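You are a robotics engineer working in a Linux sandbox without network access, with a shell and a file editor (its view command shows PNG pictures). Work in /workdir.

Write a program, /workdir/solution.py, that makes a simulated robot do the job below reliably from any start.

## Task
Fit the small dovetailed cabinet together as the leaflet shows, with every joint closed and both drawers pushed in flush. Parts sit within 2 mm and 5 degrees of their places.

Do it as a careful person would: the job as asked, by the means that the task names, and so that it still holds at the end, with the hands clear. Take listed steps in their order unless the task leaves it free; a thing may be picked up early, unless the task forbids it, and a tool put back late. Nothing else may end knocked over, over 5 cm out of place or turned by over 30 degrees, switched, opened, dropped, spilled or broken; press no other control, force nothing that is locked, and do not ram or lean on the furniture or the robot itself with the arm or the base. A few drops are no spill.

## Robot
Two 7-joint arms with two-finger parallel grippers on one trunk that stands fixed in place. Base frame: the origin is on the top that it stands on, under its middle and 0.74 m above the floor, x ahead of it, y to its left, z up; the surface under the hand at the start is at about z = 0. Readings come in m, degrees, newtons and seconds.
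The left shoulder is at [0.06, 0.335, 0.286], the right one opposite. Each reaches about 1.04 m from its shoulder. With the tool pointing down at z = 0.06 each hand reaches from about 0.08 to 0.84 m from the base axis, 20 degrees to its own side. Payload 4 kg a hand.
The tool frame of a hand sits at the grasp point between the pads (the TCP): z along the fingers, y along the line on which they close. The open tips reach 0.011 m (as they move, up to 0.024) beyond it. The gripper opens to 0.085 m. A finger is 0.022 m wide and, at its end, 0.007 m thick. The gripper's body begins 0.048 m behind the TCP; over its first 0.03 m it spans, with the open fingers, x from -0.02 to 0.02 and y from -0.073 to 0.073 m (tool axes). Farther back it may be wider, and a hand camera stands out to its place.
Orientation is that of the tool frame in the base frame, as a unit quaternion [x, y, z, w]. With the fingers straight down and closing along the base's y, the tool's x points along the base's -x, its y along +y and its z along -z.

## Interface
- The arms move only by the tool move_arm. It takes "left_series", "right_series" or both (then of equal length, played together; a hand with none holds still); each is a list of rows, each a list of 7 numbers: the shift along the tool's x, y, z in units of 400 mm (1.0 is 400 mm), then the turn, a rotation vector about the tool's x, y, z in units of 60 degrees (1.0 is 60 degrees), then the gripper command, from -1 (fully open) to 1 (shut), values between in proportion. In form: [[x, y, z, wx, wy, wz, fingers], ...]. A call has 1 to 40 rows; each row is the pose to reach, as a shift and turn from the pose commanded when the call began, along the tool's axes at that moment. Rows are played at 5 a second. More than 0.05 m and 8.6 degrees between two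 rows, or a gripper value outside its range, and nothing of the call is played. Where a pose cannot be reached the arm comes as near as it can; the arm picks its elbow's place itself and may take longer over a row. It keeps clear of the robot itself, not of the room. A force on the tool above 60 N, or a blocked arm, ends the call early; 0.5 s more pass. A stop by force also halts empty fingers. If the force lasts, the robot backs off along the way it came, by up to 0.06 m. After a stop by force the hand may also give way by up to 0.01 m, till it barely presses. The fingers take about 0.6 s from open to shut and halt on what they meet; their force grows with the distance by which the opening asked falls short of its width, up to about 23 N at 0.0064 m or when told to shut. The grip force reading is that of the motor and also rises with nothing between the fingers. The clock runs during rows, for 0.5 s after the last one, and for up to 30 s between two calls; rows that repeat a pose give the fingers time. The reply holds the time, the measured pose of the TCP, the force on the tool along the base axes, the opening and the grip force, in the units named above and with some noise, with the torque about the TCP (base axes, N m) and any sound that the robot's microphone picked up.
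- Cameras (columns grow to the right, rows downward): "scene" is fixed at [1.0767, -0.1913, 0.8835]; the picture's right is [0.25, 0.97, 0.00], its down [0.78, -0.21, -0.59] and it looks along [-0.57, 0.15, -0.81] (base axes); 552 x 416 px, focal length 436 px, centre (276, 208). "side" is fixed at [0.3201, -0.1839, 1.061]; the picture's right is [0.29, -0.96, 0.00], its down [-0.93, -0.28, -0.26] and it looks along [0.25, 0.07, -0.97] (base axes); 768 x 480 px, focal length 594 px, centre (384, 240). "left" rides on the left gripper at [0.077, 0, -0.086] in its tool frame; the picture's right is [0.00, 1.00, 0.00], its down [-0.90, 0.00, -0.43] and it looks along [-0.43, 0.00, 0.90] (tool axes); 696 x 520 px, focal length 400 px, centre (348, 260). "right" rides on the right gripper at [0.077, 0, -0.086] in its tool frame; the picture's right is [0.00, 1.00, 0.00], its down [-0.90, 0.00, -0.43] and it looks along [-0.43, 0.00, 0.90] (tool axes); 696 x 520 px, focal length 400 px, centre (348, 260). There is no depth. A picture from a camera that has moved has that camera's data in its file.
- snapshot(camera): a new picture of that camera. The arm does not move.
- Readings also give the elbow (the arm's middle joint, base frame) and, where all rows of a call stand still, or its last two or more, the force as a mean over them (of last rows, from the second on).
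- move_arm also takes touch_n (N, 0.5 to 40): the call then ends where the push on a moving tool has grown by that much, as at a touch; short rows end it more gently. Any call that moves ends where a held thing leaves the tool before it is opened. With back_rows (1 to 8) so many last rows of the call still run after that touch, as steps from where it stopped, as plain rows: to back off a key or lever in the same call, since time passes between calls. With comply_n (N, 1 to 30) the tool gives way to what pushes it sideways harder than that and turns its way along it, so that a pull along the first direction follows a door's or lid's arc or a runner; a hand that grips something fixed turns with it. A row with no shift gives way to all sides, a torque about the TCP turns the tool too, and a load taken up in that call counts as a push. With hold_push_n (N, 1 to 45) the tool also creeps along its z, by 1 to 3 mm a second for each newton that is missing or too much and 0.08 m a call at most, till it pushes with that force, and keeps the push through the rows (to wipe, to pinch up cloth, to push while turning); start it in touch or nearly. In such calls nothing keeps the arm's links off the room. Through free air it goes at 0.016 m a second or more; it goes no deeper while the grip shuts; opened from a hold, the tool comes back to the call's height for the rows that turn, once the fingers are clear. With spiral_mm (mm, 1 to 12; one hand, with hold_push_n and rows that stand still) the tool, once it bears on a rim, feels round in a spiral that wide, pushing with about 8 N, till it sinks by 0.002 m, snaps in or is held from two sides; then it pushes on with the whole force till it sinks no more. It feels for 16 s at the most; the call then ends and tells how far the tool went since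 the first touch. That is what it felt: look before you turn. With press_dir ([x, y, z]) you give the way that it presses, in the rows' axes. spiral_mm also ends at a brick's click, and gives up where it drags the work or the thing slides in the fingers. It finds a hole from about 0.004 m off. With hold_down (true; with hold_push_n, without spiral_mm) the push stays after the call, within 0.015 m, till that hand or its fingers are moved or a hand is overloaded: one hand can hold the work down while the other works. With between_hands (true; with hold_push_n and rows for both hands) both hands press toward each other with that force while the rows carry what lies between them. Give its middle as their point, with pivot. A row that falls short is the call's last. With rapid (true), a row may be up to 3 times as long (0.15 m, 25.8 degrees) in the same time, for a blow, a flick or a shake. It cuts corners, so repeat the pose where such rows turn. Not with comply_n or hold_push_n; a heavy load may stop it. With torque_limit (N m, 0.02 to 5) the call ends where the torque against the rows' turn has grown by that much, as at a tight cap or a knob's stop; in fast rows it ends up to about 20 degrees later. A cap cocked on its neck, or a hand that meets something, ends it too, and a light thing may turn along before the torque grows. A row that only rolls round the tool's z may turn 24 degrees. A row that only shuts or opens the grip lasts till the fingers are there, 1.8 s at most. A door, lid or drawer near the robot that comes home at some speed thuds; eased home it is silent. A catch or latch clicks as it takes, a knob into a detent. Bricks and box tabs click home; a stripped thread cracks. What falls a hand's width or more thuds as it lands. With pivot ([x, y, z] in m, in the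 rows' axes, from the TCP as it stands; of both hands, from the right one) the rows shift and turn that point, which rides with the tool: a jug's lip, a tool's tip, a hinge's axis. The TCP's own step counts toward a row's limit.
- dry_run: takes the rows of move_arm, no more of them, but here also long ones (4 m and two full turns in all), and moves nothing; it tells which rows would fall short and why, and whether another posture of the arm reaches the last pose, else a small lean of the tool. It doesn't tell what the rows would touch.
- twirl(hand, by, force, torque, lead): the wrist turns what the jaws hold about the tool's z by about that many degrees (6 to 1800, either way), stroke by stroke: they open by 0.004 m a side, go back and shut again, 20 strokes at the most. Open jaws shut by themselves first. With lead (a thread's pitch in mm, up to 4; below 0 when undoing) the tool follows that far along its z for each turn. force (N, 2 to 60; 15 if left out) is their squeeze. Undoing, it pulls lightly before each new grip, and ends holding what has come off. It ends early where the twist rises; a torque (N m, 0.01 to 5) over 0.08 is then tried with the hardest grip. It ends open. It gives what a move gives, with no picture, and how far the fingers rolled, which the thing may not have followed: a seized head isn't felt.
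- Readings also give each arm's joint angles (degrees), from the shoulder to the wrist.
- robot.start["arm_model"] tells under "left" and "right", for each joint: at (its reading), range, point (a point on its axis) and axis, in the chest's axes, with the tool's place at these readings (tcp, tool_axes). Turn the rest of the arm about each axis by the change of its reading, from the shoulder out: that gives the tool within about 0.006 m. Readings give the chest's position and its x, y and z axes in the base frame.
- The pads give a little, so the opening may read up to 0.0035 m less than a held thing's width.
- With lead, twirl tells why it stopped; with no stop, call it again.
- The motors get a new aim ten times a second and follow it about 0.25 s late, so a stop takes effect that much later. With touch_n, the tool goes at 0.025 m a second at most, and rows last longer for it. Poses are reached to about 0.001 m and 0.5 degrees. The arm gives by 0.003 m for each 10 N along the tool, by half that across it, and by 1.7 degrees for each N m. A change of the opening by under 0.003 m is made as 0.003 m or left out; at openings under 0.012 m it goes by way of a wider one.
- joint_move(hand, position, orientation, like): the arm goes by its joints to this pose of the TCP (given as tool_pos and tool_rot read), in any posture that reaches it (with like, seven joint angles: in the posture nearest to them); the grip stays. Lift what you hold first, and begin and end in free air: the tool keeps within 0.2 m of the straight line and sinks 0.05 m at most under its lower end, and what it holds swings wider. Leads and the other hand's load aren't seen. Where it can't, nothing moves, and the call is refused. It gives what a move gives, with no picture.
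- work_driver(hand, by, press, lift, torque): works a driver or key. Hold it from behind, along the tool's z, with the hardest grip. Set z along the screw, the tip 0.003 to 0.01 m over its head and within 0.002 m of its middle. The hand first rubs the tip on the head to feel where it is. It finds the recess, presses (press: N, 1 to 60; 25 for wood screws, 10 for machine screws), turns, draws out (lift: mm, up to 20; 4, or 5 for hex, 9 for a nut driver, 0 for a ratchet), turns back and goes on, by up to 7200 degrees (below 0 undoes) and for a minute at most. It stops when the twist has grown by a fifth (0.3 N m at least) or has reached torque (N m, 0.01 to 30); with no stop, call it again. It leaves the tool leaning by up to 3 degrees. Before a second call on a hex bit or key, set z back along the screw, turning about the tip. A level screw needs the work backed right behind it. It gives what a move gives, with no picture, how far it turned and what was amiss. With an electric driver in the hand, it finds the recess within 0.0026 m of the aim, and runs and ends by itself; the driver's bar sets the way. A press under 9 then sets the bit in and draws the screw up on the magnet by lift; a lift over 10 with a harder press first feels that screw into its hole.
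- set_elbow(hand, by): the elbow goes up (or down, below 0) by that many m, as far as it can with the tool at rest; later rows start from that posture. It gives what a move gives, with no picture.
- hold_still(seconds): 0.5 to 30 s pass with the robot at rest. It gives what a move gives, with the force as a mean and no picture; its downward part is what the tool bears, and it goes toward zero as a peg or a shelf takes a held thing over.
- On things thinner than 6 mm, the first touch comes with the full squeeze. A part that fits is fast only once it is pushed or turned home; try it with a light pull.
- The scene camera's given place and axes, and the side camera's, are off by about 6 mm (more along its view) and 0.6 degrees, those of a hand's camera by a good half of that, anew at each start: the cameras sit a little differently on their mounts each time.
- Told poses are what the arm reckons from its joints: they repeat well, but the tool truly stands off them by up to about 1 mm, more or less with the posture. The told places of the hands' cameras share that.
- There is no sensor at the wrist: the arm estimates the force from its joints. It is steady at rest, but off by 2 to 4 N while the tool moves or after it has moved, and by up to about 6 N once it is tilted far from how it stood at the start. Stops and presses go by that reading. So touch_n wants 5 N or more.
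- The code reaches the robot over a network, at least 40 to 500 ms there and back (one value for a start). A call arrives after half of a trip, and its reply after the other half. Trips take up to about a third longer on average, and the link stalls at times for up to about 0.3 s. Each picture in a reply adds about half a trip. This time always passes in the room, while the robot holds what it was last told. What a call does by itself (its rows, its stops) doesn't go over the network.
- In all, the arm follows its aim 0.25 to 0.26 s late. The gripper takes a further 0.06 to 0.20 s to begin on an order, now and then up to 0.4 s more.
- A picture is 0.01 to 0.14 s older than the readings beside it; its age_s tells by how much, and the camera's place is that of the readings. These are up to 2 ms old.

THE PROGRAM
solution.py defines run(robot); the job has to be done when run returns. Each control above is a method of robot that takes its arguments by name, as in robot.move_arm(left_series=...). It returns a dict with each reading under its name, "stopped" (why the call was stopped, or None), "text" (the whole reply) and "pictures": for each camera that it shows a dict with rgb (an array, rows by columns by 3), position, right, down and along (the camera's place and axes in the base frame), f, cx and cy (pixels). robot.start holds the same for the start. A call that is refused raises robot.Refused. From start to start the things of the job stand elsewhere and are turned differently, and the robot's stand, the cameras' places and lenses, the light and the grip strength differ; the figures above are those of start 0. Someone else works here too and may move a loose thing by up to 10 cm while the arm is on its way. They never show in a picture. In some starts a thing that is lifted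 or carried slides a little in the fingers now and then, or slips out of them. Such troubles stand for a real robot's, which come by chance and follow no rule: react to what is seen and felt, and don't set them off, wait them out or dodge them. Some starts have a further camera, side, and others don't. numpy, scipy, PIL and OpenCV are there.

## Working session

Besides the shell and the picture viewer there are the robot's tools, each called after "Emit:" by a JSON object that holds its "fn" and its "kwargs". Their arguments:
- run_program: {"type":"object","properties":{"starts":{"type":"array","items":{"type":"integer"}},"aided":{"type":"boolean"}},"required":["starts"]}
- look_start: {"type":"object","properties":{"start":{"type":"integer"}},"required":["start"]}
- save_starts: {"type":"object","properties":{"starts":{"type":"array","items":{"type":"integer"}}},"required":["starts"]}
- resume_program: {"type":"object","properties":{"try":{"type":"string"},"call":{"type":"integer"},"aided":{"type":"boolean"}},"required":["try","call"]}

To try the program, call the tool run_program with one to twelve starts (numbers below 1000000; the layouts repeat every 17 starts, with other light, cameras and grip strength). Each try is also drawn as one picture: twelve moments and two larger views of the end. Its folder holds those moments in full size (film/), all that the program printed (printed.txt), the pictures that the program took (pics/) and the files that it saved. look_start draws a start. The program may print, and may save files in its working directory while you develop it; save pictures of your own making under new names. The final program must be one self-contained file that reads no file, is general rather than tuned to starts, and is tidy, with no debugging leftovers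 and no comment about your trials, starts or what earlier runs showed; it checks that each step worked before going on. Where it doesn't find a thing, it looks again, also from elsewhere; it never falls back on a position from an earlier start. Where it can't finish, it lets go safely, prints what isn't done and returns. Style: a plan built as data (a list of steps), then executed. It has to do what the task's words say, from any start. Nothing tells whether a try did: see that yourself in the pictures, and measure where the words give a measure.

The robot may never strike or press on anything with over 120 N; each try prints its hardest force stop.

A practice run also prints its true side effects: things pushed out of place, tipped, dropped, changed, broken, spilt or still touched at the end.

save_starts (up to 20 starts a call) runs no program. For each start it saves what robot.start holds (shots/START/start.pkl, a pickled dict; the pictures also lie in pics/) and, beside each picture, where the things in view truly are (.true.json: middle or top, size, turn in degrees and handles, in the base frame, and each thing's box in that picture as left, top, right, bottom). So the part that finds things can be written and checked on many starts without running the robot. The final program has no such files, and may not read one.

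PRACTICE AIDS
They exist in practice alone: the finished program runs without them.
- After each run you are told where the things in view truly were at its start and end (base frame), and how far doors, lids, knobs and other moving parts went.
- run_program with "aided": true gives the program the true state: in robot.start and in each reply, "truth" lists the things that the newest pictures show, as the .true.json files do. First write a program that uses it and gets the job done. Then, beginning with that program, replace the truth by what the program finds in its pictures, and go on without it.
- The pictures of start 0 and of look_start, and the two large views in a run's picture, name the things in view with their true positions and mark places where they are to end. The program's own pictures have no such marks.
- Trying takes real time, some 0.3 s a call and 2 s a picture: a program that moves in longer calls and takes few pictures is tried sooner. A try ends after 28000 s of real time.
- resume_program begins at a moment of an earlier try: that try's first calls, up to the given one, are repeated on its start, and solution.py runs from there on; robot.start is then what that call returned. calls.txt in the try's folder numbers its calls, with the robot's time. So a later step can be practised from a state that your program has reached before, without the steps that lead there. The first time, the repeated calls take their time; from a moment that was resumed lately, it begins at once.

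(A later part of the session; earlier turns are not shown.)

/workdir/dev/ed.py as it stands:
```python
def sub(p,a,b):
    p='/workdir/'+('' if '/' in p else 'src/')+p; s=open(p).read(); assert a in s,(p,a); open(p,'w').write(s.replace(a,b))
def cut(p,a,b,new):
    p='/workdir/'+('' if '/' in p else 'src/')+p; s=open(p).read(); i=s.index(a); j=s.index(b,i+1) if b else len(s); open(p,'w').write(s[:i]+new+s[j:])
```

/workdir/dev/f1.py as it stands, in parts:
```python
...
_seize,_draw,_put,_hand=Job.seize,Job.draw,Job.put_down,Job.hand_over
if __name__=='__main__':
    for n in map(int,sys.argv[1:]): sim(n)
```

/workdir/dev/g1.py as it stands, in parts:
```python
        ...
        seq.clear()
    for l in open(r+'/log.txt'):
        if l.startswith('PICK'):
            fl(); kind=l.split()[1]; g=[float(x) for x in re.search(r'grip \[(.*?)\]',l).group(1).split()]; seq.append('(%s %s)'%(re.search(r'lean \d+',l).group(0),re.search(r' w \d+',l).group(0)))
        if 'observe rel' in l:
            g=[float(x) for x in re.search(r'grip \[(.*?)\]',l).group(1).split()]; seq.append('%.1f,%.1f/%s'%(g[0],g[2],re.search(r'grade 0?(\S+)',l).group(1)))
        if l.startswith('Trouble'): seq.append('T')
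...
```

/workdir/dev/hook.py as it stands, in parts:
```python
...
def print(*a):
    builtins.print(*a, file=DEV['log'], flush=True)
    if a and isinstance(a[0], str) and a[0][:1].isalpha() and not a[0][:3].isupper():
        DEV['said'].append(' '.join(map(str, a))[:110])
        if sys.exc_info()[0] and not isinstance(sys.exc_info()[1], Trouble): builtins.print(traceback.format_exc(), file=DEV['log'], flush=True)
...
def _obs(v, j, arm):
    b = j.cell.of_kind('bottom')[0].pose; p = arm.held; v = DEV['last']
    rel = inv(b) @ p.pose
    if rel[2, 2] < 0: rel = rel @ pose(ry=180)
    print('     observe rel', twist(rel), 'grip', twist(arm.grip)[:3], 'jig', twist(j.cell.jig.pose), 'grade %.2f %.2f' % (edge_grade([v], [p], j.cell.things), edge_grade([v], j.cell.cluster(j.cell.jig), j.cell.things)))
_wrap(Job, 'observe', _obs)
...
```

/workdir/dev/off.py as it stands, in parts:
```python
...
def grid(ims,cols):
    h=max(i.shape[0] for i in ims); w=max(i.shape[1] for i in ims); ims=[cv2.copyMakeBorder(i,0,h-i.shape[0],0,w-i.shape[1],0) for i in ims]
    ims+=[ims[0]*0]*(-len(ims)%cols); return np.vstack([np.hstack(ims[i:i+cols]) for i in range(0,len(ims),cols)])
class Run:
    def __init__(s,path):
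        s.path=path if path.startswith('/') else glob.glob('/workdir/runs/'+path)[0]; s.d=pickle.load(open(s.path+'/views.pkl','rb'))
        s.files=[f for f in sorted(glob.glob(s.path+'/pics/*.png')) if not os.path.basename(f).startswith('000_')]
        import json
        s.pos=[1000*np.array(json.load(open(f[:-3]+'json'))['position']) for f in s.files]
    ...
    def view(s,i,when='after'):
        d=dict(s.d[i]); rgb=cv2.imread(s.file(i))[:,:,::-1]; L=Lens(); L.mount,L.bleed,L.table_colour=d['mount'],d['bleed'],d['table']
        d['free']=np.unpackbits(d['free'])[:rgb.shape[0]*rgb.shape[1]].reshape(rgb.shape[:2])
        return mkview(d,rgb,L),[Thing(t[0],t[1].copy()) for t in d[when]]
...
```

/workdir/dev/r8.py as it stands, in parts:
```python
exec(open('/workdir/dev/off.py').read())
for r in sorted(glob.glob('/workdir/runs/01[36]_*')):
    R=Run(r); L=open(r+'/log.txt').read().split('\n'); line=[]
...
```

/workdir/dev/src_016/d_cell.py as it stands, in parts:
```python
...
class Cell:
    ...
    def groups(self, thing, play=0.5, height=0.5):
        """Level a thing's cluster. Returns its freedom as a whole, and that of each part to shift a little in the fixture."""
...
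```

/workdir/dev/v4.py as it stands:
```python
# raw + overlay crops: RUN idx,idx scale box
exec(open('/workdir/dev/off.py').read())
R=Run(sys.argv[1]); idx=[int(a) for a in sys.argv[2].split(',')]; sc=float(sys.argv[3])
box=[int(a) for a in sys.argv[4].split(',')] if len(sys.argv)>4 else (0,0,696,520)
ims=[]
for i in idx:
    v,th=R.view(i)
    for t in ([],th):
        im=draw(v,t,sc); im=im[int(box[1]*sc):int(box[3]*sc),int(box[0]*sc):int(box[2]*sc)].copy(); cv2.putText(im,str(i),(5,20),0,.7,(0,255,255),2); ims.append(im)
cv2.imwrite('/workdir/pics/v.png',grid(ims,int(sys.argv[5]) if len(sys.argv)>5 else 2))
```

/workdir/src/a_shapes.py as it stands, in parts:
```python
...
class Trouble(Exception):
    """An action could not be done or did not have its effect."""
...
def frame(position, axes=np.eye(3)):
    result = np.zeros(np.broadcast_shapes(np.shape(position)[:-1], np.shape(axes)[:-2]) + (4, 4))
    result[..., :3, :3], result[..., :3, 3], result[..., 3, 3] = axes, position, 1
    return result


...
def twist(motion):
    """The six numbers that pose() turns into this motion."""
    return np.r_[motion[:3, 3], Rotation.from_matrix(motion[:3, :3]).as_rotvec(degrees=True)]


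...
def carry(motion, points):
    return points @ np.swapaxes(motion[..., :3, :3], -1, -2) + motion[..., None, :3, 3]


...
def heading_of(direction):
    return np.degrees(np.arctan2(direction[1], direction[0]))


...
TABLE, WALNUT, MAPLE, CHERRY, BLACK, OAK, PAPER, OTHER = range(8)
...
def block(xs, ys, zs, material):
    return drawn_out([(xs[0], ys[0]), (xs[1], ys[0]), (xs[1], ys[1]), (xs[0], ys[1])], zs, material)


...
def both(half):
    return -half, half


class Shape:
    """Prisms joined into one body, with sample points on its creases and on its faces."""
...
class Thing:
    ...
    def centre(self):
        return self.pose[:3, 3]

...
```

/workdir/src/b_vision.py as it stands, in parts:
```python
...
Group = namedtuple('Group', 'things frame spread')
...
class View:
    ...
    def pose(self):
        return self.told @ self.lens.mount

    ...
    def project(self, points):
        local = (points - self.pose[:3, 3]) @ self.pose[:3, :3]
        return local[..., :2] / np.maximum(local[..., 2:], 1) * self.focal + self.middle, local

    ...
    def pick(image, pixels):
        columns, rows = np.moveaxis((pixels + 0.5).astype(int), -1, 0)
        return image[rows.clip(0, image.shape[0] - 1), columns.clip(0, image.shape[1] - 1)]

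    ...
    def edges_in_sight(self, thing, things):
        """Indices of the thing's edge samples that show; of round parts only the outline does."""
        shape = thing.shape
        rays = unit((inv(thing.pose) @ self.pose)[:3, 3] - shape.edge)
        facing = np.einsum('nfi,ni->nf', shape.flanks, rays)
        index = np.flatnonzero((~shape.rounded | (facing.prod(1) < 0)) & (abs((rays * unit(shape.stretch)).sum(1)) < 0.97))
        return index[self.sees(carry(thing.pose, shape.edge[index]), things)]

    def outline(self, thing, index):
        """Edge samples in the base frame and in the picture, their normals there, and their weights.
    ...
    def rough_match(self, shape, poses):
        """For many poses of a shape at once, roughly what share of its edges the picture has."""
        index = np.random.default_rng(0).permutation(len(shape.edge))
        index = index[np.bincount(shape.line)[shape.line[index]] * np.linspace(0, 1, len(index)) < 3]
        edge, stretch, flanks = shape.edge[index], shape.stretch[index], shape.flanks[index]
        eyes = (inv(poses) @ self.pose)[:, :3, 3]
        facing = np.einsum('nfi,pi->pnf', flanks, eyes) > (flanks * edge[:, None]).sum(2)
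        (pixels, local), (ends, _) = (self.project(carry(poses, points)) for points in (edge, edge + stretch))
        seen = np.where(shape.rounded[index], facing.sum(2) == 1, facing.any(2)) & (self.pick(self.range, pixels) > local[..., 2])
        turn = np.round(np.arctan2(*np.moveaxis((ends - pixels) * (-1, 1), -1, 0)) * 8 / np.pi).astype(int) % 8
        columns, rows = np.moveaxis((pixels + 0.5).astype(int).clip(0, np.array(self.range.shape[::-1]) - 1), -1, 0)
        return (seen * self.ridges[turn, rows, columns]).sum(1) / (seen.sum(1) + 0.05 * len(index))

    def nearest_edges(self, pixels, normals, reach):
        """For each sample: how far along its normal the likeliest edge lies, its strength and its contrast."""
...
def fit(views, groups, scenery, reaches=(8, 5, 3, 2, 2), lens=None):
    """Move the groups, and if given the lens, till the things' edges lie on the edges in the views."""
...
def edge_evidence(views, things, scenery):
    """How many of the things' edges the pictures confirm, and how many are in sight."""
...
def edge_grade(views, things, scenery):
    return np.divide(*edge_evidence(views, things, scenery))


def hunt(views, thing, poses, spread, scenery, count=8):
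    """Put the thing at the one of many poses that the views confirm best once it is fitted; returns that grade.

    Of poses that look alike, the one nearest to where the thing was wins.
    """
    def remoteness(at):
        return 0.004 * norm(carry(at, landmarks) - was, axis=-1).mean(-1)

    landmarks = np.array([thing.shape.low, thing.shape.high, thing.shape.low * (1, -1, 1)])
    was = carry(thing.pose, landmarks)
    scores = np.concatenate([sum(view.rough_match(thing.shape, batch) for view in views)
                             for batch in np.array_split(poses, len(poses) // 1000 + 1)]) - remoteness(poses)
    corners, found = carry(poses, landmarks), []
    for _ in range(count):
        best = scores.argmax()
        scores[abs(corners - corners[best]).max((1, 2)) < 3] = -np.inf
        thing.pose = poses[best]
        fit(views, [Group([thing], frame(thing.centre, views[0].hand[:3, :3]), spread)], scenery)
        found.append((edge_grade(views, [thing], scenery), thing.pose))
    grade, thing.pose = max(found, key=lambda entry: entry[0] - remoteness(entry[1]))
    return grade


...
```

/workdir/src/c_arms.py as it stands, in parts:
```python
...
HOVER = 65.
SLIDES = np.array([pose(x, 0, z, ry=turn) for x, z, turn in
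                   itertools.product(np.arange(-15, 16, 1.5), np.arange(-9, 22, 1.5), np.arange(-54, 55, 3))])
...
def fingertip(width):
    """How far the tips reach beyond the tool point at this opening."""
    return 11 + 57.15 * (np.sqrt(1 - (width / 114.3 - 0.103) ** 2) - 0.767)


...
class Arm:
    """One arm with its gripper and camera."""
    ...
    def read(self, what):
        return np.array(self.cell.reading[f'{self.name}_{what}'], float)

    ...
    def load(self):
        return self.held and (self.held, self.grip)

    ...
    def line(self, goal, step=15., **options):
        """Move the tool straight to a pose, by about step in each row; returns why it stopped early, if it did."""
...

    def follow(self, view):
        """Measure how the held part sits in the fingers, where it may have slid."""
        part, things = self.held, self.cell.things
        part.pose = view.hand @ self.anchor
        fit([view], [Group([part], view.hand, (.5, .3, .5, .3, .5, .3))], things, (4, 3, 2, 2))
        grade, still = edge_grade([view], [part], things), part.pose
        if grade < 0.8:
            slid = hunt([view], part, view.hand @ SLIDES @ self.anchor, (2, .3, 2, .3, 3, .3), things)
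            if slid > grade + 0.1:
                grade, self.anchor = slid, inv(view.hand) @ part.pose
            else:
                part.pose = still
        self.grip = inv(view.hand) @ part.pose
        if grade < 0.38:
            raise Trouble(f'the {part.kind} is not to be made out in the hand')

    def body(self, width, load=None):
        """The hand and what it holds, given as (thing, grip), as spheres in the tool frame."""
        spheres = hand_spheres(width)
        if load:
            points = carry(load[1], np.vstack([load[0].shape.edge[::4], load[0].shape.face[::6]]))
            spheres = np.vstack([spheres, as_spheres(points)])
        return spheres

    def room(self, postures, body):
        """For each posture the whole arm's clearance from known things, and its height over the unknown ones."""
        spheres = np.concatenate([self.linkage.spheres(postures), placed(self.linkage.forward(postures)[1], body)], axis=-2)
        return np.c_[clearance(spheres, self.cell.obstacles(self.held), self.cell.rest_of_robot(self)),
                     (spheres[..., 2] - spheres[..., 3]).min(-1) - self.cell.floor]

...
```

```bash
cd /workdir; python3 - <<'E'
exec(open('dev/ed.py').read())
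f='b_vision.py'
sub(f,"(self.pick(self.range, pixels) > local[..., 2])","(self.pick(self.range, pixels) > abs(local[..., 2]))")
sub(f,"def hunt(views, thing, poses, spread, scenery, count=8):","def hunt(views, thing, poses, spread, scenery, count=8, pivot=None):")
sub(f,"[Group([thing], frame(thing.centre, views[0].hand[:3, :3]), spread)]","[Group([thing], frame(thing.centre) if pivot is None else pivot, spread)]")
f='c_arms.py'
cut(f,"SLIDES = np.array","PARKED",'''SINKS, SLIDES = (np.array([pose(x, 0, z, ry=turn) for x, z, turn in itertools.product(xs, np.arange(-9, 22, 1.5), range(-54, 55, 3))])
                 for xs in ([0], np.arange(-15, 16, 1.5)))
''')
cut(f,"    def follow(self, view):","    def body(",'''    def follow(self, view):
        """Measure how the held part sits in the fingers: as it did, or sunk under its weight, or slid some other way.

        A picture tells little of a shift along the line of sight, so such a shift alone never counts as a slide.
        """
        def pinch_along(direction):
            return frame(pinch[:3, 3], pinch[:3, :3]) @ pose(ry=heading_of((direction @ pinch[:3, :3])[::-2]))

        def sighted():
            return view.project(carry(part.pose, part.shape.corners))[0]

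        part, things, pinch = self.held, self.cell.things, view.hand @ pose(z=fingertip(self.span) - 8)
        part.pose, plumb = view.hand @ self.anchor, pinch_along(-Z)
        start, line_of_sight = inv(plumb) @ part.pose, pinch_along(part.centre - view.pose[:3, 3])
        fit([view], [Group([part], line_of_sight, (.5, .3, .1, .3, .5, .3))], things, (4, 3, 2, 2))
        grade = edge_grade([view], [part], things)
        for slides, aside in ((SINKS, 0.3), (SLIDES, 2)):
            if grade < 0.8:
                before, pixels = part.pose, sighted()
                slid = hunt([view], part, plumb @ slides @ start, (aside, .3, 2, .3, 3, .3), things, pivot=plumb)
                if slid > grade + 0.1 and norm(sighted() - pixels, axis=1).mean() > 2:
                    grade, self.anchor = slid, inv(view.hand) @ part.pose
                else:
                    part.pose = before
        self.grip = inv(view.hand) @ part.pose
        if grade < 0.38:
            raise Trouble(f'the {part.kind} is not to be made out in the hand')

''')
E
cat > dev/g2.py <<'E'
exec(open('/workdir/dev/off.py').read())
import re,types
def episodes(run):
    L=open(run+'/log.txt').read().split('\n'); ep=None; out=[]; last=None
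    for l in L:
        if l.startswith('PICK'): ep=dict(kind=l.split()[1],w=float(re.search(r' w (\d+)',l).group(1)),lean=re.search(r'lean (\d+)',l).group(1),views=[],old=[]); out.append(ep)
        if ' look ' in l and l.startswith('  #'): last=int(l.split()[3])
        if 'observe rel' in l: ep['views'].append(last); g=[float(x) for x in re.search(r'grip \[(.*?)\]',l).group(1).split()]; ep['old'].append((g[0],g[2]))
    return [e for e in out if e['views']]
def replay(R,e,n=5):
    arm=types.SimpleNamespace(span=e['w'],cell=types.SimpleNamespace()); res=[]
    for k,i in enumerate(e['views'][:n]):
        v,th=R.view(i); h=[j for j,t in enumerate(R.d[i]['before']) if t[2]][0]
        if k==0: arm.anchor=a0=inv(v.hand)@R.d[i]['before'][h][1]
        arm.held=th[h]; arm.cell.things=th
        try: Arm.follow(arm,v)
        except Trouble: pass
        res.append('%.1f,%.1f,%.0f/%s'%(arm.grip[0,3],arm.grip[2,3],twist(arm.grip@inv(a0))[4],('%.2f'%edge_grade([v],[th[h]],th))[1:]))
    return 'start %.1f,%.1f: '%(a0[0,3],a0[2,3])+' '.join(res)
if __name__=='__main__':
  for r in sorted(sum((glob.glob('/workdir/runs/'+a) for a in sys.argv[2:]),[])):
    R=Run(r)
    for e in episodes(r):
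        if sys.argv[1]=='all' or e['kind'] in sys.argv[1].split(','): print(r[-2:],e['kind'],e['lean'],replay(R,e),'| old',' '.join('%.1f,%.1f'%o for o in e['old'][:5][::2]),len(e['views']),flush=True)
E
export OMP_NUM_THREADS=1; time (python3 dev/g2.py handle,divider '016_start4[3567]' > /tmp/a & python3 dev/g2.py handle,divider '016_start[56]*' 016_start48 >/tmp/b; wait); cat /tmp/a /tmp/b
```

```text
43 divider 0 start -0.4,24.3: -0.3,24.3,-0/.84 -0.3,24.3,-0/.87 -0.3,24.4,-0/.76 -0.3,24.3,-0/.87 0.0,24.5,0/.74 | old -0.2,24.2 0.7,22.3 0.8,22.2 7
43 handle 0 start -0.0,14.8: -0.2,14.7,-0/.68 -0.2,14.7,-0/.77 -0.2,14.7,-0/.58 -0.2,14.7,0/.56 | old -0.3,14.9 -0.4,14.9 4
45 divider 0 start -0.2,24.1: -0.0,24.2,1/.87 -0.0,24.2,1/.86 1.6,22.0,0/.90 0.1,24.1,1/.86 1.5,22.0,0/.90 | old 0.0,24.1 1.6,22.0 1.5,22.0 7
45 handle 0 start -0.0,15.5: -0.2,15.4,-0/.70 -0.2,15.4,-0/.77 -0.2,15.4,-0/.56 -0.1,15.4,0/.57 | old -0.2,15.4 -0.2,15.5 4
46 divider 0 start -0.2,24.7: -0.2,29.7,0/.86 -0.2,29.7,0/.86 -0.2,29.7,0/.86 | old -0.2,29.7 -0.2,29.7 3
46 handle 0 start 0.5,15.4: 0.6,15.5,0/.74 0.5,15.5,-0/.79 0.5,15.5,-0/.64 0.5,15.5,0/.61 | old 0.6,15.4 0.5,15.5 4
47 divider 0 start -0.2,24.5: -0.4,24.4,-0/.74 -0.4,24.4,-0/.83 -0.4,24.4,-0/.86 | old -0.3,24.4 -0.3,24.3 3
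47 handle 10 start -3.3,31.9: -3.6,31.8,-1/.80 -3.5,31.8,-0/.87 -3.5,31.8,-0/.88 -3.5,31.8,-0/.86 -3.5,31.8,-0/.88 | old -5.0,33.8 -5.1,34.0 -5.1,34.0 24
47 handle 0 start -0.2,15.3: -0.5,15.2,-0/.78 -0.5,15.2,-0/.67 -0.4,15.2,-0/.70 -0.4,15.2,-0/.77 | old -0.5,15.3 -0.3,15.2 4
48 divider 0 start 0.1,24.2: -0.0,24.1,-0/.85 -0.1,24.1,-0/.82 -0.1,24.1,-0/.82 -0.1,24.1,-0/.78 -0.1,24.1,-0/.74 | old 0.1,23.9 0.1,23.9 0.1,23.9 23
48 divider 0 start 0.1,24.6: 0.3,24.7,-0/.73 0.2,24.6,-0/.65 0.3,24.7,-0/.64 -1.7,29.2,1/.77 -1.7,29.2,1/.77 | old 0.3,24.7 -1.7,29.2 -1.7,29.2 23
48 divider 0 start -0.2,24.6: 0.1,24.8,-0/.71 0.1,24.7,-0/.66 0.1,24.7,-0/.67 0.1,24.7,-0/.67 0.1,24.7,-0/.65 | old 0.1,24.7 0.1,24.7 -1.7,28.9 23
48 divider 0 start -0.0,24.4: -0.0,24.3,0/.65 -0.0,24.3,0/.77 -0.1,24.3,0/.79 -0.0,24.3,0/.79 -0.1,24.3,0/.82 | old 0.1,24.2 -0.0,24.3 -0.1,24.3 23
48 divider 0 start 0.2,24.4: 0.2,24.4,-0/.73 0.2,24.4,-0/.64 0.2,24.4,-0/.66 0.2,24.4,-0/.66 0.2,24.4,-0/.59 | old 0.2,24.5 0.1,24.4 0.2,24.5 23
48 divider 0 start 0.4,24.2: 0.5,24.2,0/.76 0.6,24.3,0/.68 -1.4,28.6,1/.78 -1.4,28.6,1/.79 -1.5,28.6,1/.79 | old 0.5,24.1 -1.4,28.6 -1.5,28.7 23
51 divider 0 start -0.3,24.6: -0.2,24.6,0/.84 -0.2,24.7,0/.86 -0.2,24.6,0/.85 | old -0.2,24.6 -0.2,24.6 3
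51 handle 10 start -1.2,16.8: -0.8,17.1,0/.83 -0.7,17.1,0/.71 -0.7,17.1,-0/.78 -0.8,17.1,-0/.80 | old -0.8,17.0 -0.8,17.2 4
59 divider 0 start -0.1,24.0: -0.1,24.1,-0/.85 -0.2,24.0,-0/.87 -0.1,24.1,-0/.86 | old -0.3,24.2 -0.2,24.2 3
59 handle 0 start 0.3,21.4: 0.2,21.4,-0/.72 0.2,21.4,-0/.75 0.3,21.5,-0/.70 0.3,21.5,-0/.75 | old 0.1,21.6 0.3,21.5 4
67 divider 0 start -0.2,24.3: -0.5,24.1,-0/.87 -0.5,24.1,-0/.87 -0.5,24.1,-0/.87 | old -0.5,24.1 -0.5,24.1 3
67 handle 40 start -1.2,19.8: -0.6,20.2,0/.75 -0.6,20.2,0/.75 -0.7,20.1,0/.73 -0.6,20.2,0/.75 -0.6,20.2,0/.72 | old -0.8,20.4 -0.6,19.9 -0.7,20.2 25
67 handle 40 start -1.2,20.6: -0.9,20.8,-0/.74 -0.9,20.8,-0/.73 -0.8,20.8,0/.75 -0.9,20.8,-0/.73 -0.8,20.8,0/.75 | old -1.1,21.0 -0.9,20.9 -0.9,20.9 8
67 handle 0 start 0.2,15.2: 0.5,15.4,-0/.68 0.5,15.4,-0/.72 0.5,15.4,-0/.52 0.5,15.4,0/.57 | old 0.3,15.6 0.3,15.6 4
real	0m59.894s
user	1m39.657s
sys	0m1.541s
```

```bash
cd /workdir; awk '/PICK divider/{n++} n==1' runs/016_start45/log.txt | grep -v ' joint ' | sed -n 8,42p | cut -c1-130; i=$(python3 - <<'E'
import sys; sys.argv=['']; __name__='x'
exec(open('/workdir/dev/g2.py').read())
e=[e for e in episodes('/workdir/runs/016_start45') if e['kind']=='divider'][0]; print(e['views'][1],e['views'][2],sep=',')
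E
); echo $i; python3 dev/v4.py 016_start45 $i 2.5 248,170,448,400 4
```

```text
     measure divider [215.55 299.49  29.19   0.1   -0.16 -89.66] grade 0.83
  #101 r move_  [215.3 299.3  53.3] F [ 0.6  0.4 -0.2] w 8.1 t 192   
  #102 r move_  [215.1 299.3 118. ] F [ 1.1  0.8 -1.3] w 8.1 t 194   
  #105 r look 29 
     observe rel [-0.11 -6.25 73.92 -0.57  0.02  0.12] grip [ 0.04 -0.21 24.08] jig [295.12  69.44   0.69  -0.14   0.   -89.82] gr
  #106 r move_ {'touch_n': 9} [289.4  70.  113.7] F [-0.8 -0.3 -1.8] w 8.1 t 200   
  #107 r move_ {'touch_n': 9} [289.2  69.5  69.5] F [-1.4  0.1 -0.3] w 8.1 t 204   
  #108 r look 30 
     observe rel [ 0.17 -6.21 30.72 -0.1  -0.    0.1 ] grip [ 0.04 -0.22 24.1 ] jig [295.32  69.19   0.96  -0.15  -0.03 -89.82] gr
  #109 r move_  [290.7  69.7  70.9] F [ 0.3 -0.3 -0.6] w 8.1 t 205   
  #110 r move_ {'touch_n': 9} [290.4  69.8  63.7] F [ 0.2  0.4 -0.5] w 8.1 t 208   
  #111 r look 31 
     hunt 0.90 [ 1.21 -0.97 -0.48]
     observe rel [-0.23 -6.68 26.81  0.58  0.04  0.06] grip [ 1.56 -0.18 22.01] jig [295.19  69.42   1.16  -0.15  -0.02 -89.82] gr
     lag 2.6
  #112 r move_  [290.3  69.6  70.5] F [ 1.6  0.7 -1.6] w 8.1 t 210   
  #113 r look 32 
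     hunt 0.86 [-1.64  2.12  1.32]
     observe rel [ 0.02 -5.24 31.42 -0.23  0.02  0.05] grip [ 0.06 -0.23 24.1 ] jig [295.25  69.19   0.85  -0.14  -0.05 -89.82] gr
  #114 r move_  [290.2  69.7  70.3] F [-0.3  0.2 -0.4] w 8.1 t 212   
  #115 r move_ {'touch_n': 9} [290.2  69.5  63.5] F [-1.8  1.8  0.7] w 8.1 t 214   
  #116 r look 33 
     hunt 0.90 [ 1.1  -0.87 -0.77]
     observe rel [-0.12 -6.7  26.75  1.02 -0.01  0.01] grip [ 1.54 -0.19 22.03] jig [295.24  69.19   1.02  -0.13  -0.02 -89.81] gr
     lag 2.7
  #117 r move_  [290.3  69.5  70.2] F [ 0.4  1.1 -1.2] w 8.1 t 216   
  #118 r look 34 
     hunt 0.87 [-1.14  0.98  0.85]
     observe rel [ 0.01 -4.91 31.31  0.22 -0.01  0.03] grip [ 0.06 -0.23 24.08] jig [295.31  69.21   1.19  -0.09  -0.09 -89.8 ] gr
  #119 r move_  [290.3  69.6  70.2] F [ 0.3  1.1 -1.3] w 8.1 t 218   
  #120 r move_ {'touch_n': 9} [290.4  69.8  64.7] F [-1.4  2.   1.7] w 8.1 t 220   
  #121 r look 35 
     observe rel [-0.15 -4.96 25.87  0.36 -0.05 -0.07] grip [ 0.01 -0.25 24.14] jig [295.13  69.1    0.91  -0.13  -0.05 -89.8 ] gr
     lag 1.6
  #122 r move_  [290.4  69.7  63.3] F [-0.3  0.2  5.8] w 8.1 t 222   
30,31
```

View /workdir/pics/v.png

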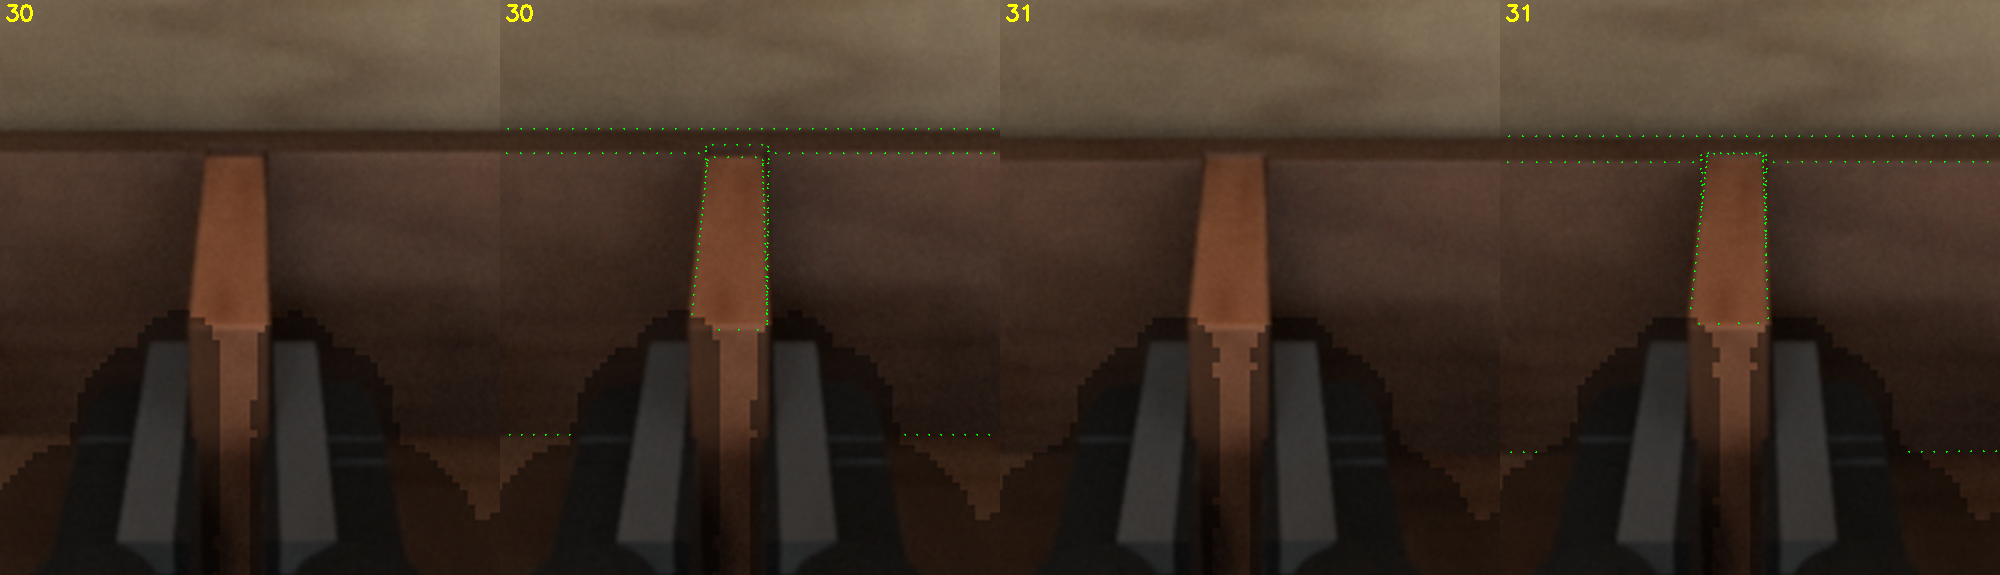

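```bash
cd /workdir; python3 - <<'E'
exec(open('dev/ed.py').read())
f='c_arms.py'
cut(f,"        def sighted():\n            return view.project","        self.grip = inv(view.hand) @ part.pose",'''        part, things, pinch = self.held, self.cell.things, view.hand @ pose(z=fingertip(self.span) - 8)
        part.pose, plumb = view.hand @ self.anchor, pinch_along(-Z)
        start, line_of_sight = inv(plumb) @ part.pose, pinch_along(part.centre - view.pose[:3, 3])
        fit([view], [Group([part], line_of_sight, (.5, .3, .1, .3, .5, .3))], things, (4, 3, 2, 2))
        grade = edge_grade([view], [part], things)
        for slides, aside in ((SINKS, 0.3), (SLIDES, 2)):
            if grade < 0.8:
                before, index = part.pose, view.edges_in_sight(part, things)
                _, pixels, normals, weights = view.outline(part, index)
                slid = hunt([view], part, plumb @ slides @ start, (aside, .3, 2, .3, 3, .3), things, pivot=plumb)
                moved = abs(((view.outline(part, index)[1] - pixels) * normals).sum(1)) > 4
                if slid > grade + 0.1 and (weights @ moved > 0.7 or grade < 0.38):
                    grade, self.anchor = slid, inv(view.hand) @ part.pose
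                else:
                    part.pose = before
''')
E
export OMP_NUM_THREADS=1; time (python3 dev/g2.py all '016_start4[3567]' 016_start49 > /tmp/a & python3 dev/g2.py all '016_start[56]*' 016_start48 >/tmp/b; wait); cat /tmp/a /tmp/b | python3 -c "
import sys,re
for l in sys.stdin:
    new=np=[tuple(map(float,x)) for x in re.findall(r'(-?\d+\.\d),(-?\d+\.\d),-?\d+/',l)]
    old=[tuple(map(float,x)) for x in re.findall(r'(-?\d+\.\d),(-?\d+\.\d)',l.split('|')[1])]
    st=tuple(map(float,re.search(r'start (\S+),(\S+):',l).groups()))
    if max(abs(a[0]-st[0])+abs(a[1]-st[1]) for a in new+old)>1.2: print(l,end='')
"
```

```text
43 divider 0 start -0.4,24.3: -0.3,24.3,-0/.84 -0.3,24.3,-0/.87 -0.3,24.4,-0/.76 -0.3,24.3,-0/.87 1.1,22.1,-0/.90 | old -0.2,24.2 0.7,22.3 0.8,22.2 7
45 divider 0 start -0.2,24.1: -0.0,24.2,1/.87 -0.0,24.2,1/.86 0.5,22.4,5/.77 0.1,24.1,1/.86 0.1,24.1,1/.61 | old 0.0,24.1 1.6,22.0 1.5,22.0 7
46 divider 0 start -0.2,24.7: -0.2,29.7,0/.86 -0.2,29.7,0/.86 -0.2,29.7,0/.86 | old -0.2,29.7 -0.2,29.7 3
46 drawer 30 start -23.8,18.1: -23.5,19.0,2/.54 -23.6,19.9,3/.65 -23.6,19.9,3/.67 -23.6,19.9,3/.65 -23.6,19.9,3/.64 | old -23.6,19.9 -23.7,19.9 -23.6,19.8 6
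47 side 10 start -3.9,27.3: -4.6,26.7,0/.79 -4.6,26.8,0/.78 -4.6,26.8,0/.76 -4.6,26.8,0/.73 | old -4.3,26.3 -4.2,26.3 4
47 handle 10 start -3.3,31.9: -3.6,31.8,-1/.80 -3.5,31.8,-0/.87 -3.5,31.8,-0/.88 -3.5,31.8,-0/.86 -3.5,31.8,-0/.88 | old -5.0,33.8 -5.1,34.0 -5.1,34.0 24
49 divider 0 start -0.1,24.5: 0.1,24.6,0/.87 0.1,24.6,0/.87 0.1,24.7,0/.87 | old 0.1,24.7 0.5,23.5 3
48 back 5 start -0.1,21.5: -0.2,27.3,-7/.82 0.0,27.5,-7/.81 -0.0,27.5,-6/.76 -0.2,27.4,-6/.78 -0.4,27.2,-7/.76 | old -1.4,24.0 -1.2,23.7 -1.1,23.8 5
48 divider 0 start 0.1,24.6: 0.3,24.7,-0/.73 0.2,24.6,-0/.65 0.3,24.7,-0/.64 -1.7,29.2,1/.77 -1.7,29.2,1/.77 | old 0.3,24.7 -1.7,29.2 -1.7,29.2 23
48 divider 0 start -0.2,24.6: 0.1,24.8,-0/.71 0.1,24.7,-0/.66 0.1,24.7,-0/.67 0.1,24.7,-0/.67 0.1,24.7,-0/.65 | old 0.1,24.7 0.1,24.7 -1.7,28.9 23
48 divider 0 start 0.4,24.2: 0.5,24.2,0/.76 0.6,24.3,0/.68 -1.4,28.6,1/.78 -1.4,28.6,1/.79 -1.5,28.6,1/.79 | old 0.5,24.1 -1.4,28.6 -1.5,28.7 23
real	2m27.063s
user	4m6.603s
sys	0m3.350s
```

```bash
cd /workdir; cat > /tmp/d.py <<'E'
import sys; __name__='x'
exec(open('/workdir/dev/g2.py').read())
for run,k in (('016_start45',2),('016_start45',4),('016_start43',4),('016_start48',3)):
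    R=Run(run); e=[e for e in episodes(R.path) if e['kind']=='divider'][run[-2:]=='48']
    i=e['views'][0]; v,th=R.view(i); h=[j for j,t in enumerate(R.d[i]['before']) if t[2]][0]; a0=inv(v.hand)@R.d[i]['before'][h][1]
    i=e['views'][k]; v,th=R.view(i); p=th[h]; p.pose=v.hand@a0
    def show():
        idx=v.edges_in_sight(p,th); pts,px,n,w=v.outline(p,idx); off,st,_=v.nearest_edges(px,n,4)
        for l in np.unique(p.shape.line[idx]):
            m=p.shape.line[idx]==l; print('    line',l,m.sum(),'at',p.shape.edge[idx][m].mean(0),'px',px[m].mean(0).round(1),'w %.2f off %.1f str %.0f'%(w[m].sum(),np.median(off[m]),np.median(st[m])))
    print(run,i,'anchor'); show()
    fit([v], [Group([p], v.hand, (.5, .3, .1, .3, .5, .3))], th, (4, 3, 2, 2)); print('  fitted',twist(inv(v.hand)@p.pose@inv(a0)),edge_evidence([v],[p],th)); show()
E
python3 /tmp/d.py
```

```text
016_start45 31 anchor
    line 0 4 at [ -0.  -24.3 -22.8] px [342.4 233.5] w 1.00 off -2.5 str 12
    line 1 22 at [  3.85 -24.3   -0.99] px [328.6 261.5] w 1.00 off -1.4 str 26
    line 6 1 at [ -3.85 -23.33 -22.8 ] px [353.3 236.1] w 0.26 off 0.7 str 21
    line 7 23 at [ -3.85 -24.3   -0.  ] px [354.2 263.1] w 1.00 off -0.6 str 24
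    line 8 3 at [ -0.96 -24.3   22.8 ] px [343.8 300.3] w 1.00 off 1.2 str 13
    line 10 3 at [ 0.96 24.3  22.8 ] px [338.2 439. ] w 0.96 off -1.7 str 33
  fitted [ 0.02 -0.18 -0.02  0.08  1.3  -0.07] (np.float64(3.9635640555006115), np.float64(5.3918350959538355))
    line 0 4 at [ -0.  -24.3 -22.8] px [341.6 231.3] w 1.00 off -0.4 str 13
    line 1 22 at [  3.85 -24.3   -0.99] px [327.7 260.6] w 1.00 off -0.4 str 25
    line 6 1 at [ -3.85 -23.33 -22.8 ] px [352.5 233.8] w 0.26 off 0.0 str 17
    line 7 23 at [ -3.85 -24.3   -0.  ] px [353.4 262.3] w 1.00 off 0.2 str 25
    line 8 3 at [ -0.96 -24.3   22.8 ] px [342.9 301.3] w 1.00 off 0.2 str 14
    line 10 2 at [ 0.  24.3 22.8] px [340.9 437.4] w 0.64 off -3.3 str 31
016_start45 33 anchor
    line 1 22 at [  3.85 -24.3   -0.99] px [328.6 261.5] w 1.00 off -1.3 str 23
    line 7 23 at [ -3.85 -24.3   -0.  ] px [354.2 263.1] w 1.00 off -0.5 str 24
    line 8 3 at [ -0.96 -24.3   22.8 ] px [343.8 300.3] w 1.00 off -1.2 str 11
    line 10 3 at [ 0.96 24.3  22.8 ] px [338.2 439. ] w 0.96 off -1.7 str 33
  fitted [ 0.09 -0.17 -0.04  0.1  -1.06 -0.07] (np.float64(3.426436080802499), np.float64(4.460169836596159))
    line 1 22 at [  3.85 -24.3   -0.99] px [327.9 262. ] w 1.00 off -0.6 str 23
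    line 7 23 at [ -3.85 -24.3   -0.  ] px [353.4 263.5] w 1.00 off 0.3 str 24
    line 8 4 at [ -0.  -24.3  22.8] px [339.2 299.3] w 1.00 off -0.2 str 11
    line 10 3 at [ 0.96 24.3  22.8 ] px [337.7 440.2] w 0.96 off -0.5 str 31
016_start43 45 anchor
    line 0 4 at [ -0.  -24.3 -22.8] px [349.8 236.9] w 1.00 off -1.5 str 22
    line 1 23 at [  3.85 -24.3   -0.  ] px [337.5 265.5] w 1.00 off -0.9 str 25
    line 7 22 at [ -3.85 -24.3   -0.99] px [362.4 264.1] w 1.00 off -0.3 str 21
    line 8 3 at [  0.96 -24.3   22.8 ] px [346.6 301.6] w 1.00 off -1.4 str 11
    line 10 3 at [ 0.96 24.3  22.8 ] px [345.8 437.2] w 0.93 off -2.5 str 37
  fitted [ 0.46 -0.13  0.    0.06  0.21 -0.06] (np.float64(4.047921334218836), np.float64(5.4332278995779255))
    line 0 4 at [ -0.  -24.3 -22.8] px [349.3 235.3] w 1.00 off 0.0 str 22
    line 1 23 at [  3.85 -24.3   -0.  ] px [336.9 264.1] w 1.00 off -0.2 str 24
    line 7 23 at [ -3.85 -24.3   -0.  ] px [362.  264.2] w 1.00 off 0.2 str 21
    line 8 3 at [  0.96 -24.3   22.8 ] px [346.  300.2] w 1.00 off -0.0 str 11
    line 10 3 at [ 0.96 24.3  22.8 ] px [345.5 435.8] w 0.93 off -3.7 str 34
016_start48 114 anchor
    line 0 4 at [ -0.  -24.3 -22.8] px [346.6 230.7] w 1.00 off -0.6 str 19
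    line 1 23 at [  3.85 -24.3   -0.  ] px [334.1 258.5] w 1.00 off 0.9 str 30
    line 6 1 at [ -3.85 -23.33 -22.8 ] px [357.1 233.1] w 0.25 off -0.3 str 7
    line 7 23 at [ -3.85 -24.3   -0.  ] px [358.6 258.2] w 1.00 off 1.1 str 27
    line 8 4 at [ -0.  -24.3  22.8] px [346.  292.7] w 1.00 off -1.1 str 7
    line 10 3 at [ 0.96 24.3  22.8 ] px [345.1 426.4] w 0.91 off 0.1 str 2
  fitted [ 0.27  0.24  0.01 -0.07 -0.08  0.11] (np.float64(3.8910380593389164), np.float64(5.977171594333864))
    line 0 4 at [ -0.  -24.3 -22.8] px [347.6 230.1] w 1.00 off -0.0 str 20
    line 1 23 at [  3.85 -24.3   -0.  ] px [335.1 257.7] w 1.00 off -0.0 str 30
    line 6 1 at [ -3.85 -23.33 -22.8 ] px [358.1 232.5] w 0.25 off 0.7 str 7
    line 7 23 at [ -3.85 -24.3   -0.  ] px [359.6 257.5] w 1.00 off 0.1 str 27
    line 8 4 at [ -0.  -24.3  22.8] px [347.  291.8] w 1.00 off -0.1 str 7
    line 9 1 at [  3.85 -23.33  22.8 ] px [332.6 295.1] w 0.32 off 0.5 str 9
    line 10 3 at [ 0.96 24.3  22.8 ] px [345.7 425.9] w 0.91 off -0.4 str 2
```

```bash
cd /workdir; python3 - <<'E'
import json,glob
seen={}
for f in glob.glob('shots/*/pics/*.true.json'):
    for t in json.load(open(f))['things']: seen.setdefault(t['name'],set()).add(tuple(t['size']))
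for k,v in seen.items(): print(k,v)
E
grep -h -i divider runs/016_start45/printed.txt runs/016_start49/printed.txt runs/016_start43/printed.txt| head; grep -h 'SEATED divider' runs/01[36]*/log.txt
```

```text
cabinet top {(0.14, 0.06, 0.01)}
cabinet side {(0.01, 0.06, 0.059)}
small drawer {(0.055, 0.062, 0.039)}
divider {(0.008, 0.049, 0.046)}
back panel {(0.127, 0.004, 0.04)}
cabinet handle {(0.072, 0.012, 0.029)}
leaflet {(0.42, 0.193, 0.265)}
cabinet bottom {(0.14, 0.06, 0.01)}
SEATED divider [ 0.28 -0.11  0.41  0.26 -0.1  -0.11] 0.92
SEATED divider [-0.09 -0.25  0.33  0.37  0.03 -0.2 ] 0.9
SEATED divider [ 0.24 -0.56  0.41  0.35 -0.18 -0.31] 0.9
SEATED divider [-0.41 -0.51  0.18  0.13  0.19 -0.04] 0.84
SEATED divider [-0.04 -0.23  0.89 -0.1   0.01  0.06] 0.88
SEATED divider [-0.01  0.1  -0.17 -0.02 -0.07 -0.2 ] 0.87
SEATED divider [ 0.08 -0.61  0.21  0.4   0.16 -0.45] 0.86
SEATED divider [-0.14 -0.07  0.89 -0.09  0.09  0.13] 0.8
SEATED divider [-0.11  0.33  0.4   0.37 -0.    0.27] 0.88
SEATED divider [ 0.21 -0.87  0.8  -0.15  0.09  0.11] 0.83
SEATED divider [-0.25 -0.54  0.41 -0.01  0.02 -0.1 ] 0.86
SEATED divider [-0.27 -0.6   0.54 -0.    0.27  0.04] 0.86
SEATED divider [-0.19 -0.27  0.5   0.15  0.01  0.04] 0.83
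SEATED divider [ 0.28 -0.36  0.5   0.06 -0.19  0.23] 0.89
SEATED divider [-0.13 -0.47  0.3   0.06 -0.   -0.13] 0.84
```

```bash
cd /workdir; cat > /tmp/d.py <<'E'
import sys; __name__='x'
exec(open('/workdir/dev/g2.py').read())
data=[]
for r in sorted(glob.glob('/workdir/runs/01[36]_*')):
    L=open(r+'/log.txt').read().split('\n'); R=Run(r)
    k=next((k for k,l in enumerate(L) if l.startswith('PICK divider')),None)
    if k is None or r[-2:] in ('47','48','44'): continue
    idx=[int(x.split()[3]) for x in L[k:] if ' look ' in x and x.startswith('  #')][:2]
    vs=[R.view(i) for i in idx]; data.append(([v for v,_ in vs],vs[0][1]))
for hl,hh in itertools.product((24.3,24.5,24.7),(22.8,23.0,23.2)):
    S=Shape([block(both(3.85), both(hl), both(hh), CHERRY)]); tot=np.zeros(2); zs=[]
    for views,th in data:
        p=[t for t in th if t.kind=='divider'][0]; was=p.pose; p.shape=S
        fit(views,[Group([p],p.pose,(1,1,1,.1,.1,1))],th,(4,3,2,2)); tot+=edge_evidence(views,[p],th); zs.append(p.centre[2]-hh); p.pose=was
    print(hl,hh,tot,'%.3f'%(tot[0]/tot[1]),np.mean(zs).round(2),np.std(zs).round(2))
E
python3 /tmp/d.py
```

```text
24.3 22.8 [149.79 180.17] 0.831 6.53 0.54
24.3 23.0 [149.61 180.21] 0.830 6.15 0.51
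24.3 23.2 [149.62 180.3 ] 0.830 5.78 0.49
24.5 22.8 [147.5  180.16] 0.819 6.06 0.54
24.5 23.0 [147.24 180.09] 0.818 5.68 0.53
24.5 23.2 [147.12 180.18] 0.817 5.31 0.51
24.7 22.8 [141.7  180.16] 0.787 5.67 0.62
24.7 23.0 [141.6  180.09] 0.786 5.3 0.62
24.7 23.2 [141.84 180.19] 0.787 4.93 0.6
```

```bash
cd /workdir; python3 - <<'E'
exec(open('/workdir/dev/off.py').read())
ims=[]
for run,i in (('016_start45',30),('016_start45',33),('016_start43',41),('016_start43',45),('016_start48',114)):
    v,th=Run(run).view(i); im=(v.rgb[380:520,300:390,::-1]**.7*255).astype(np.uint8); im=cv2.resize(im,None,fx=4,fy=4,interpolation=cv2.INTER_CUBIC)
    cv2.line(im,(0,(439-380)*4),(30,(439-380)*4),(0,255,0)); ims.append(im)
cv2.imwrite('pics/v.png',grid(ims,5))
E
```

```text
(no output)
```

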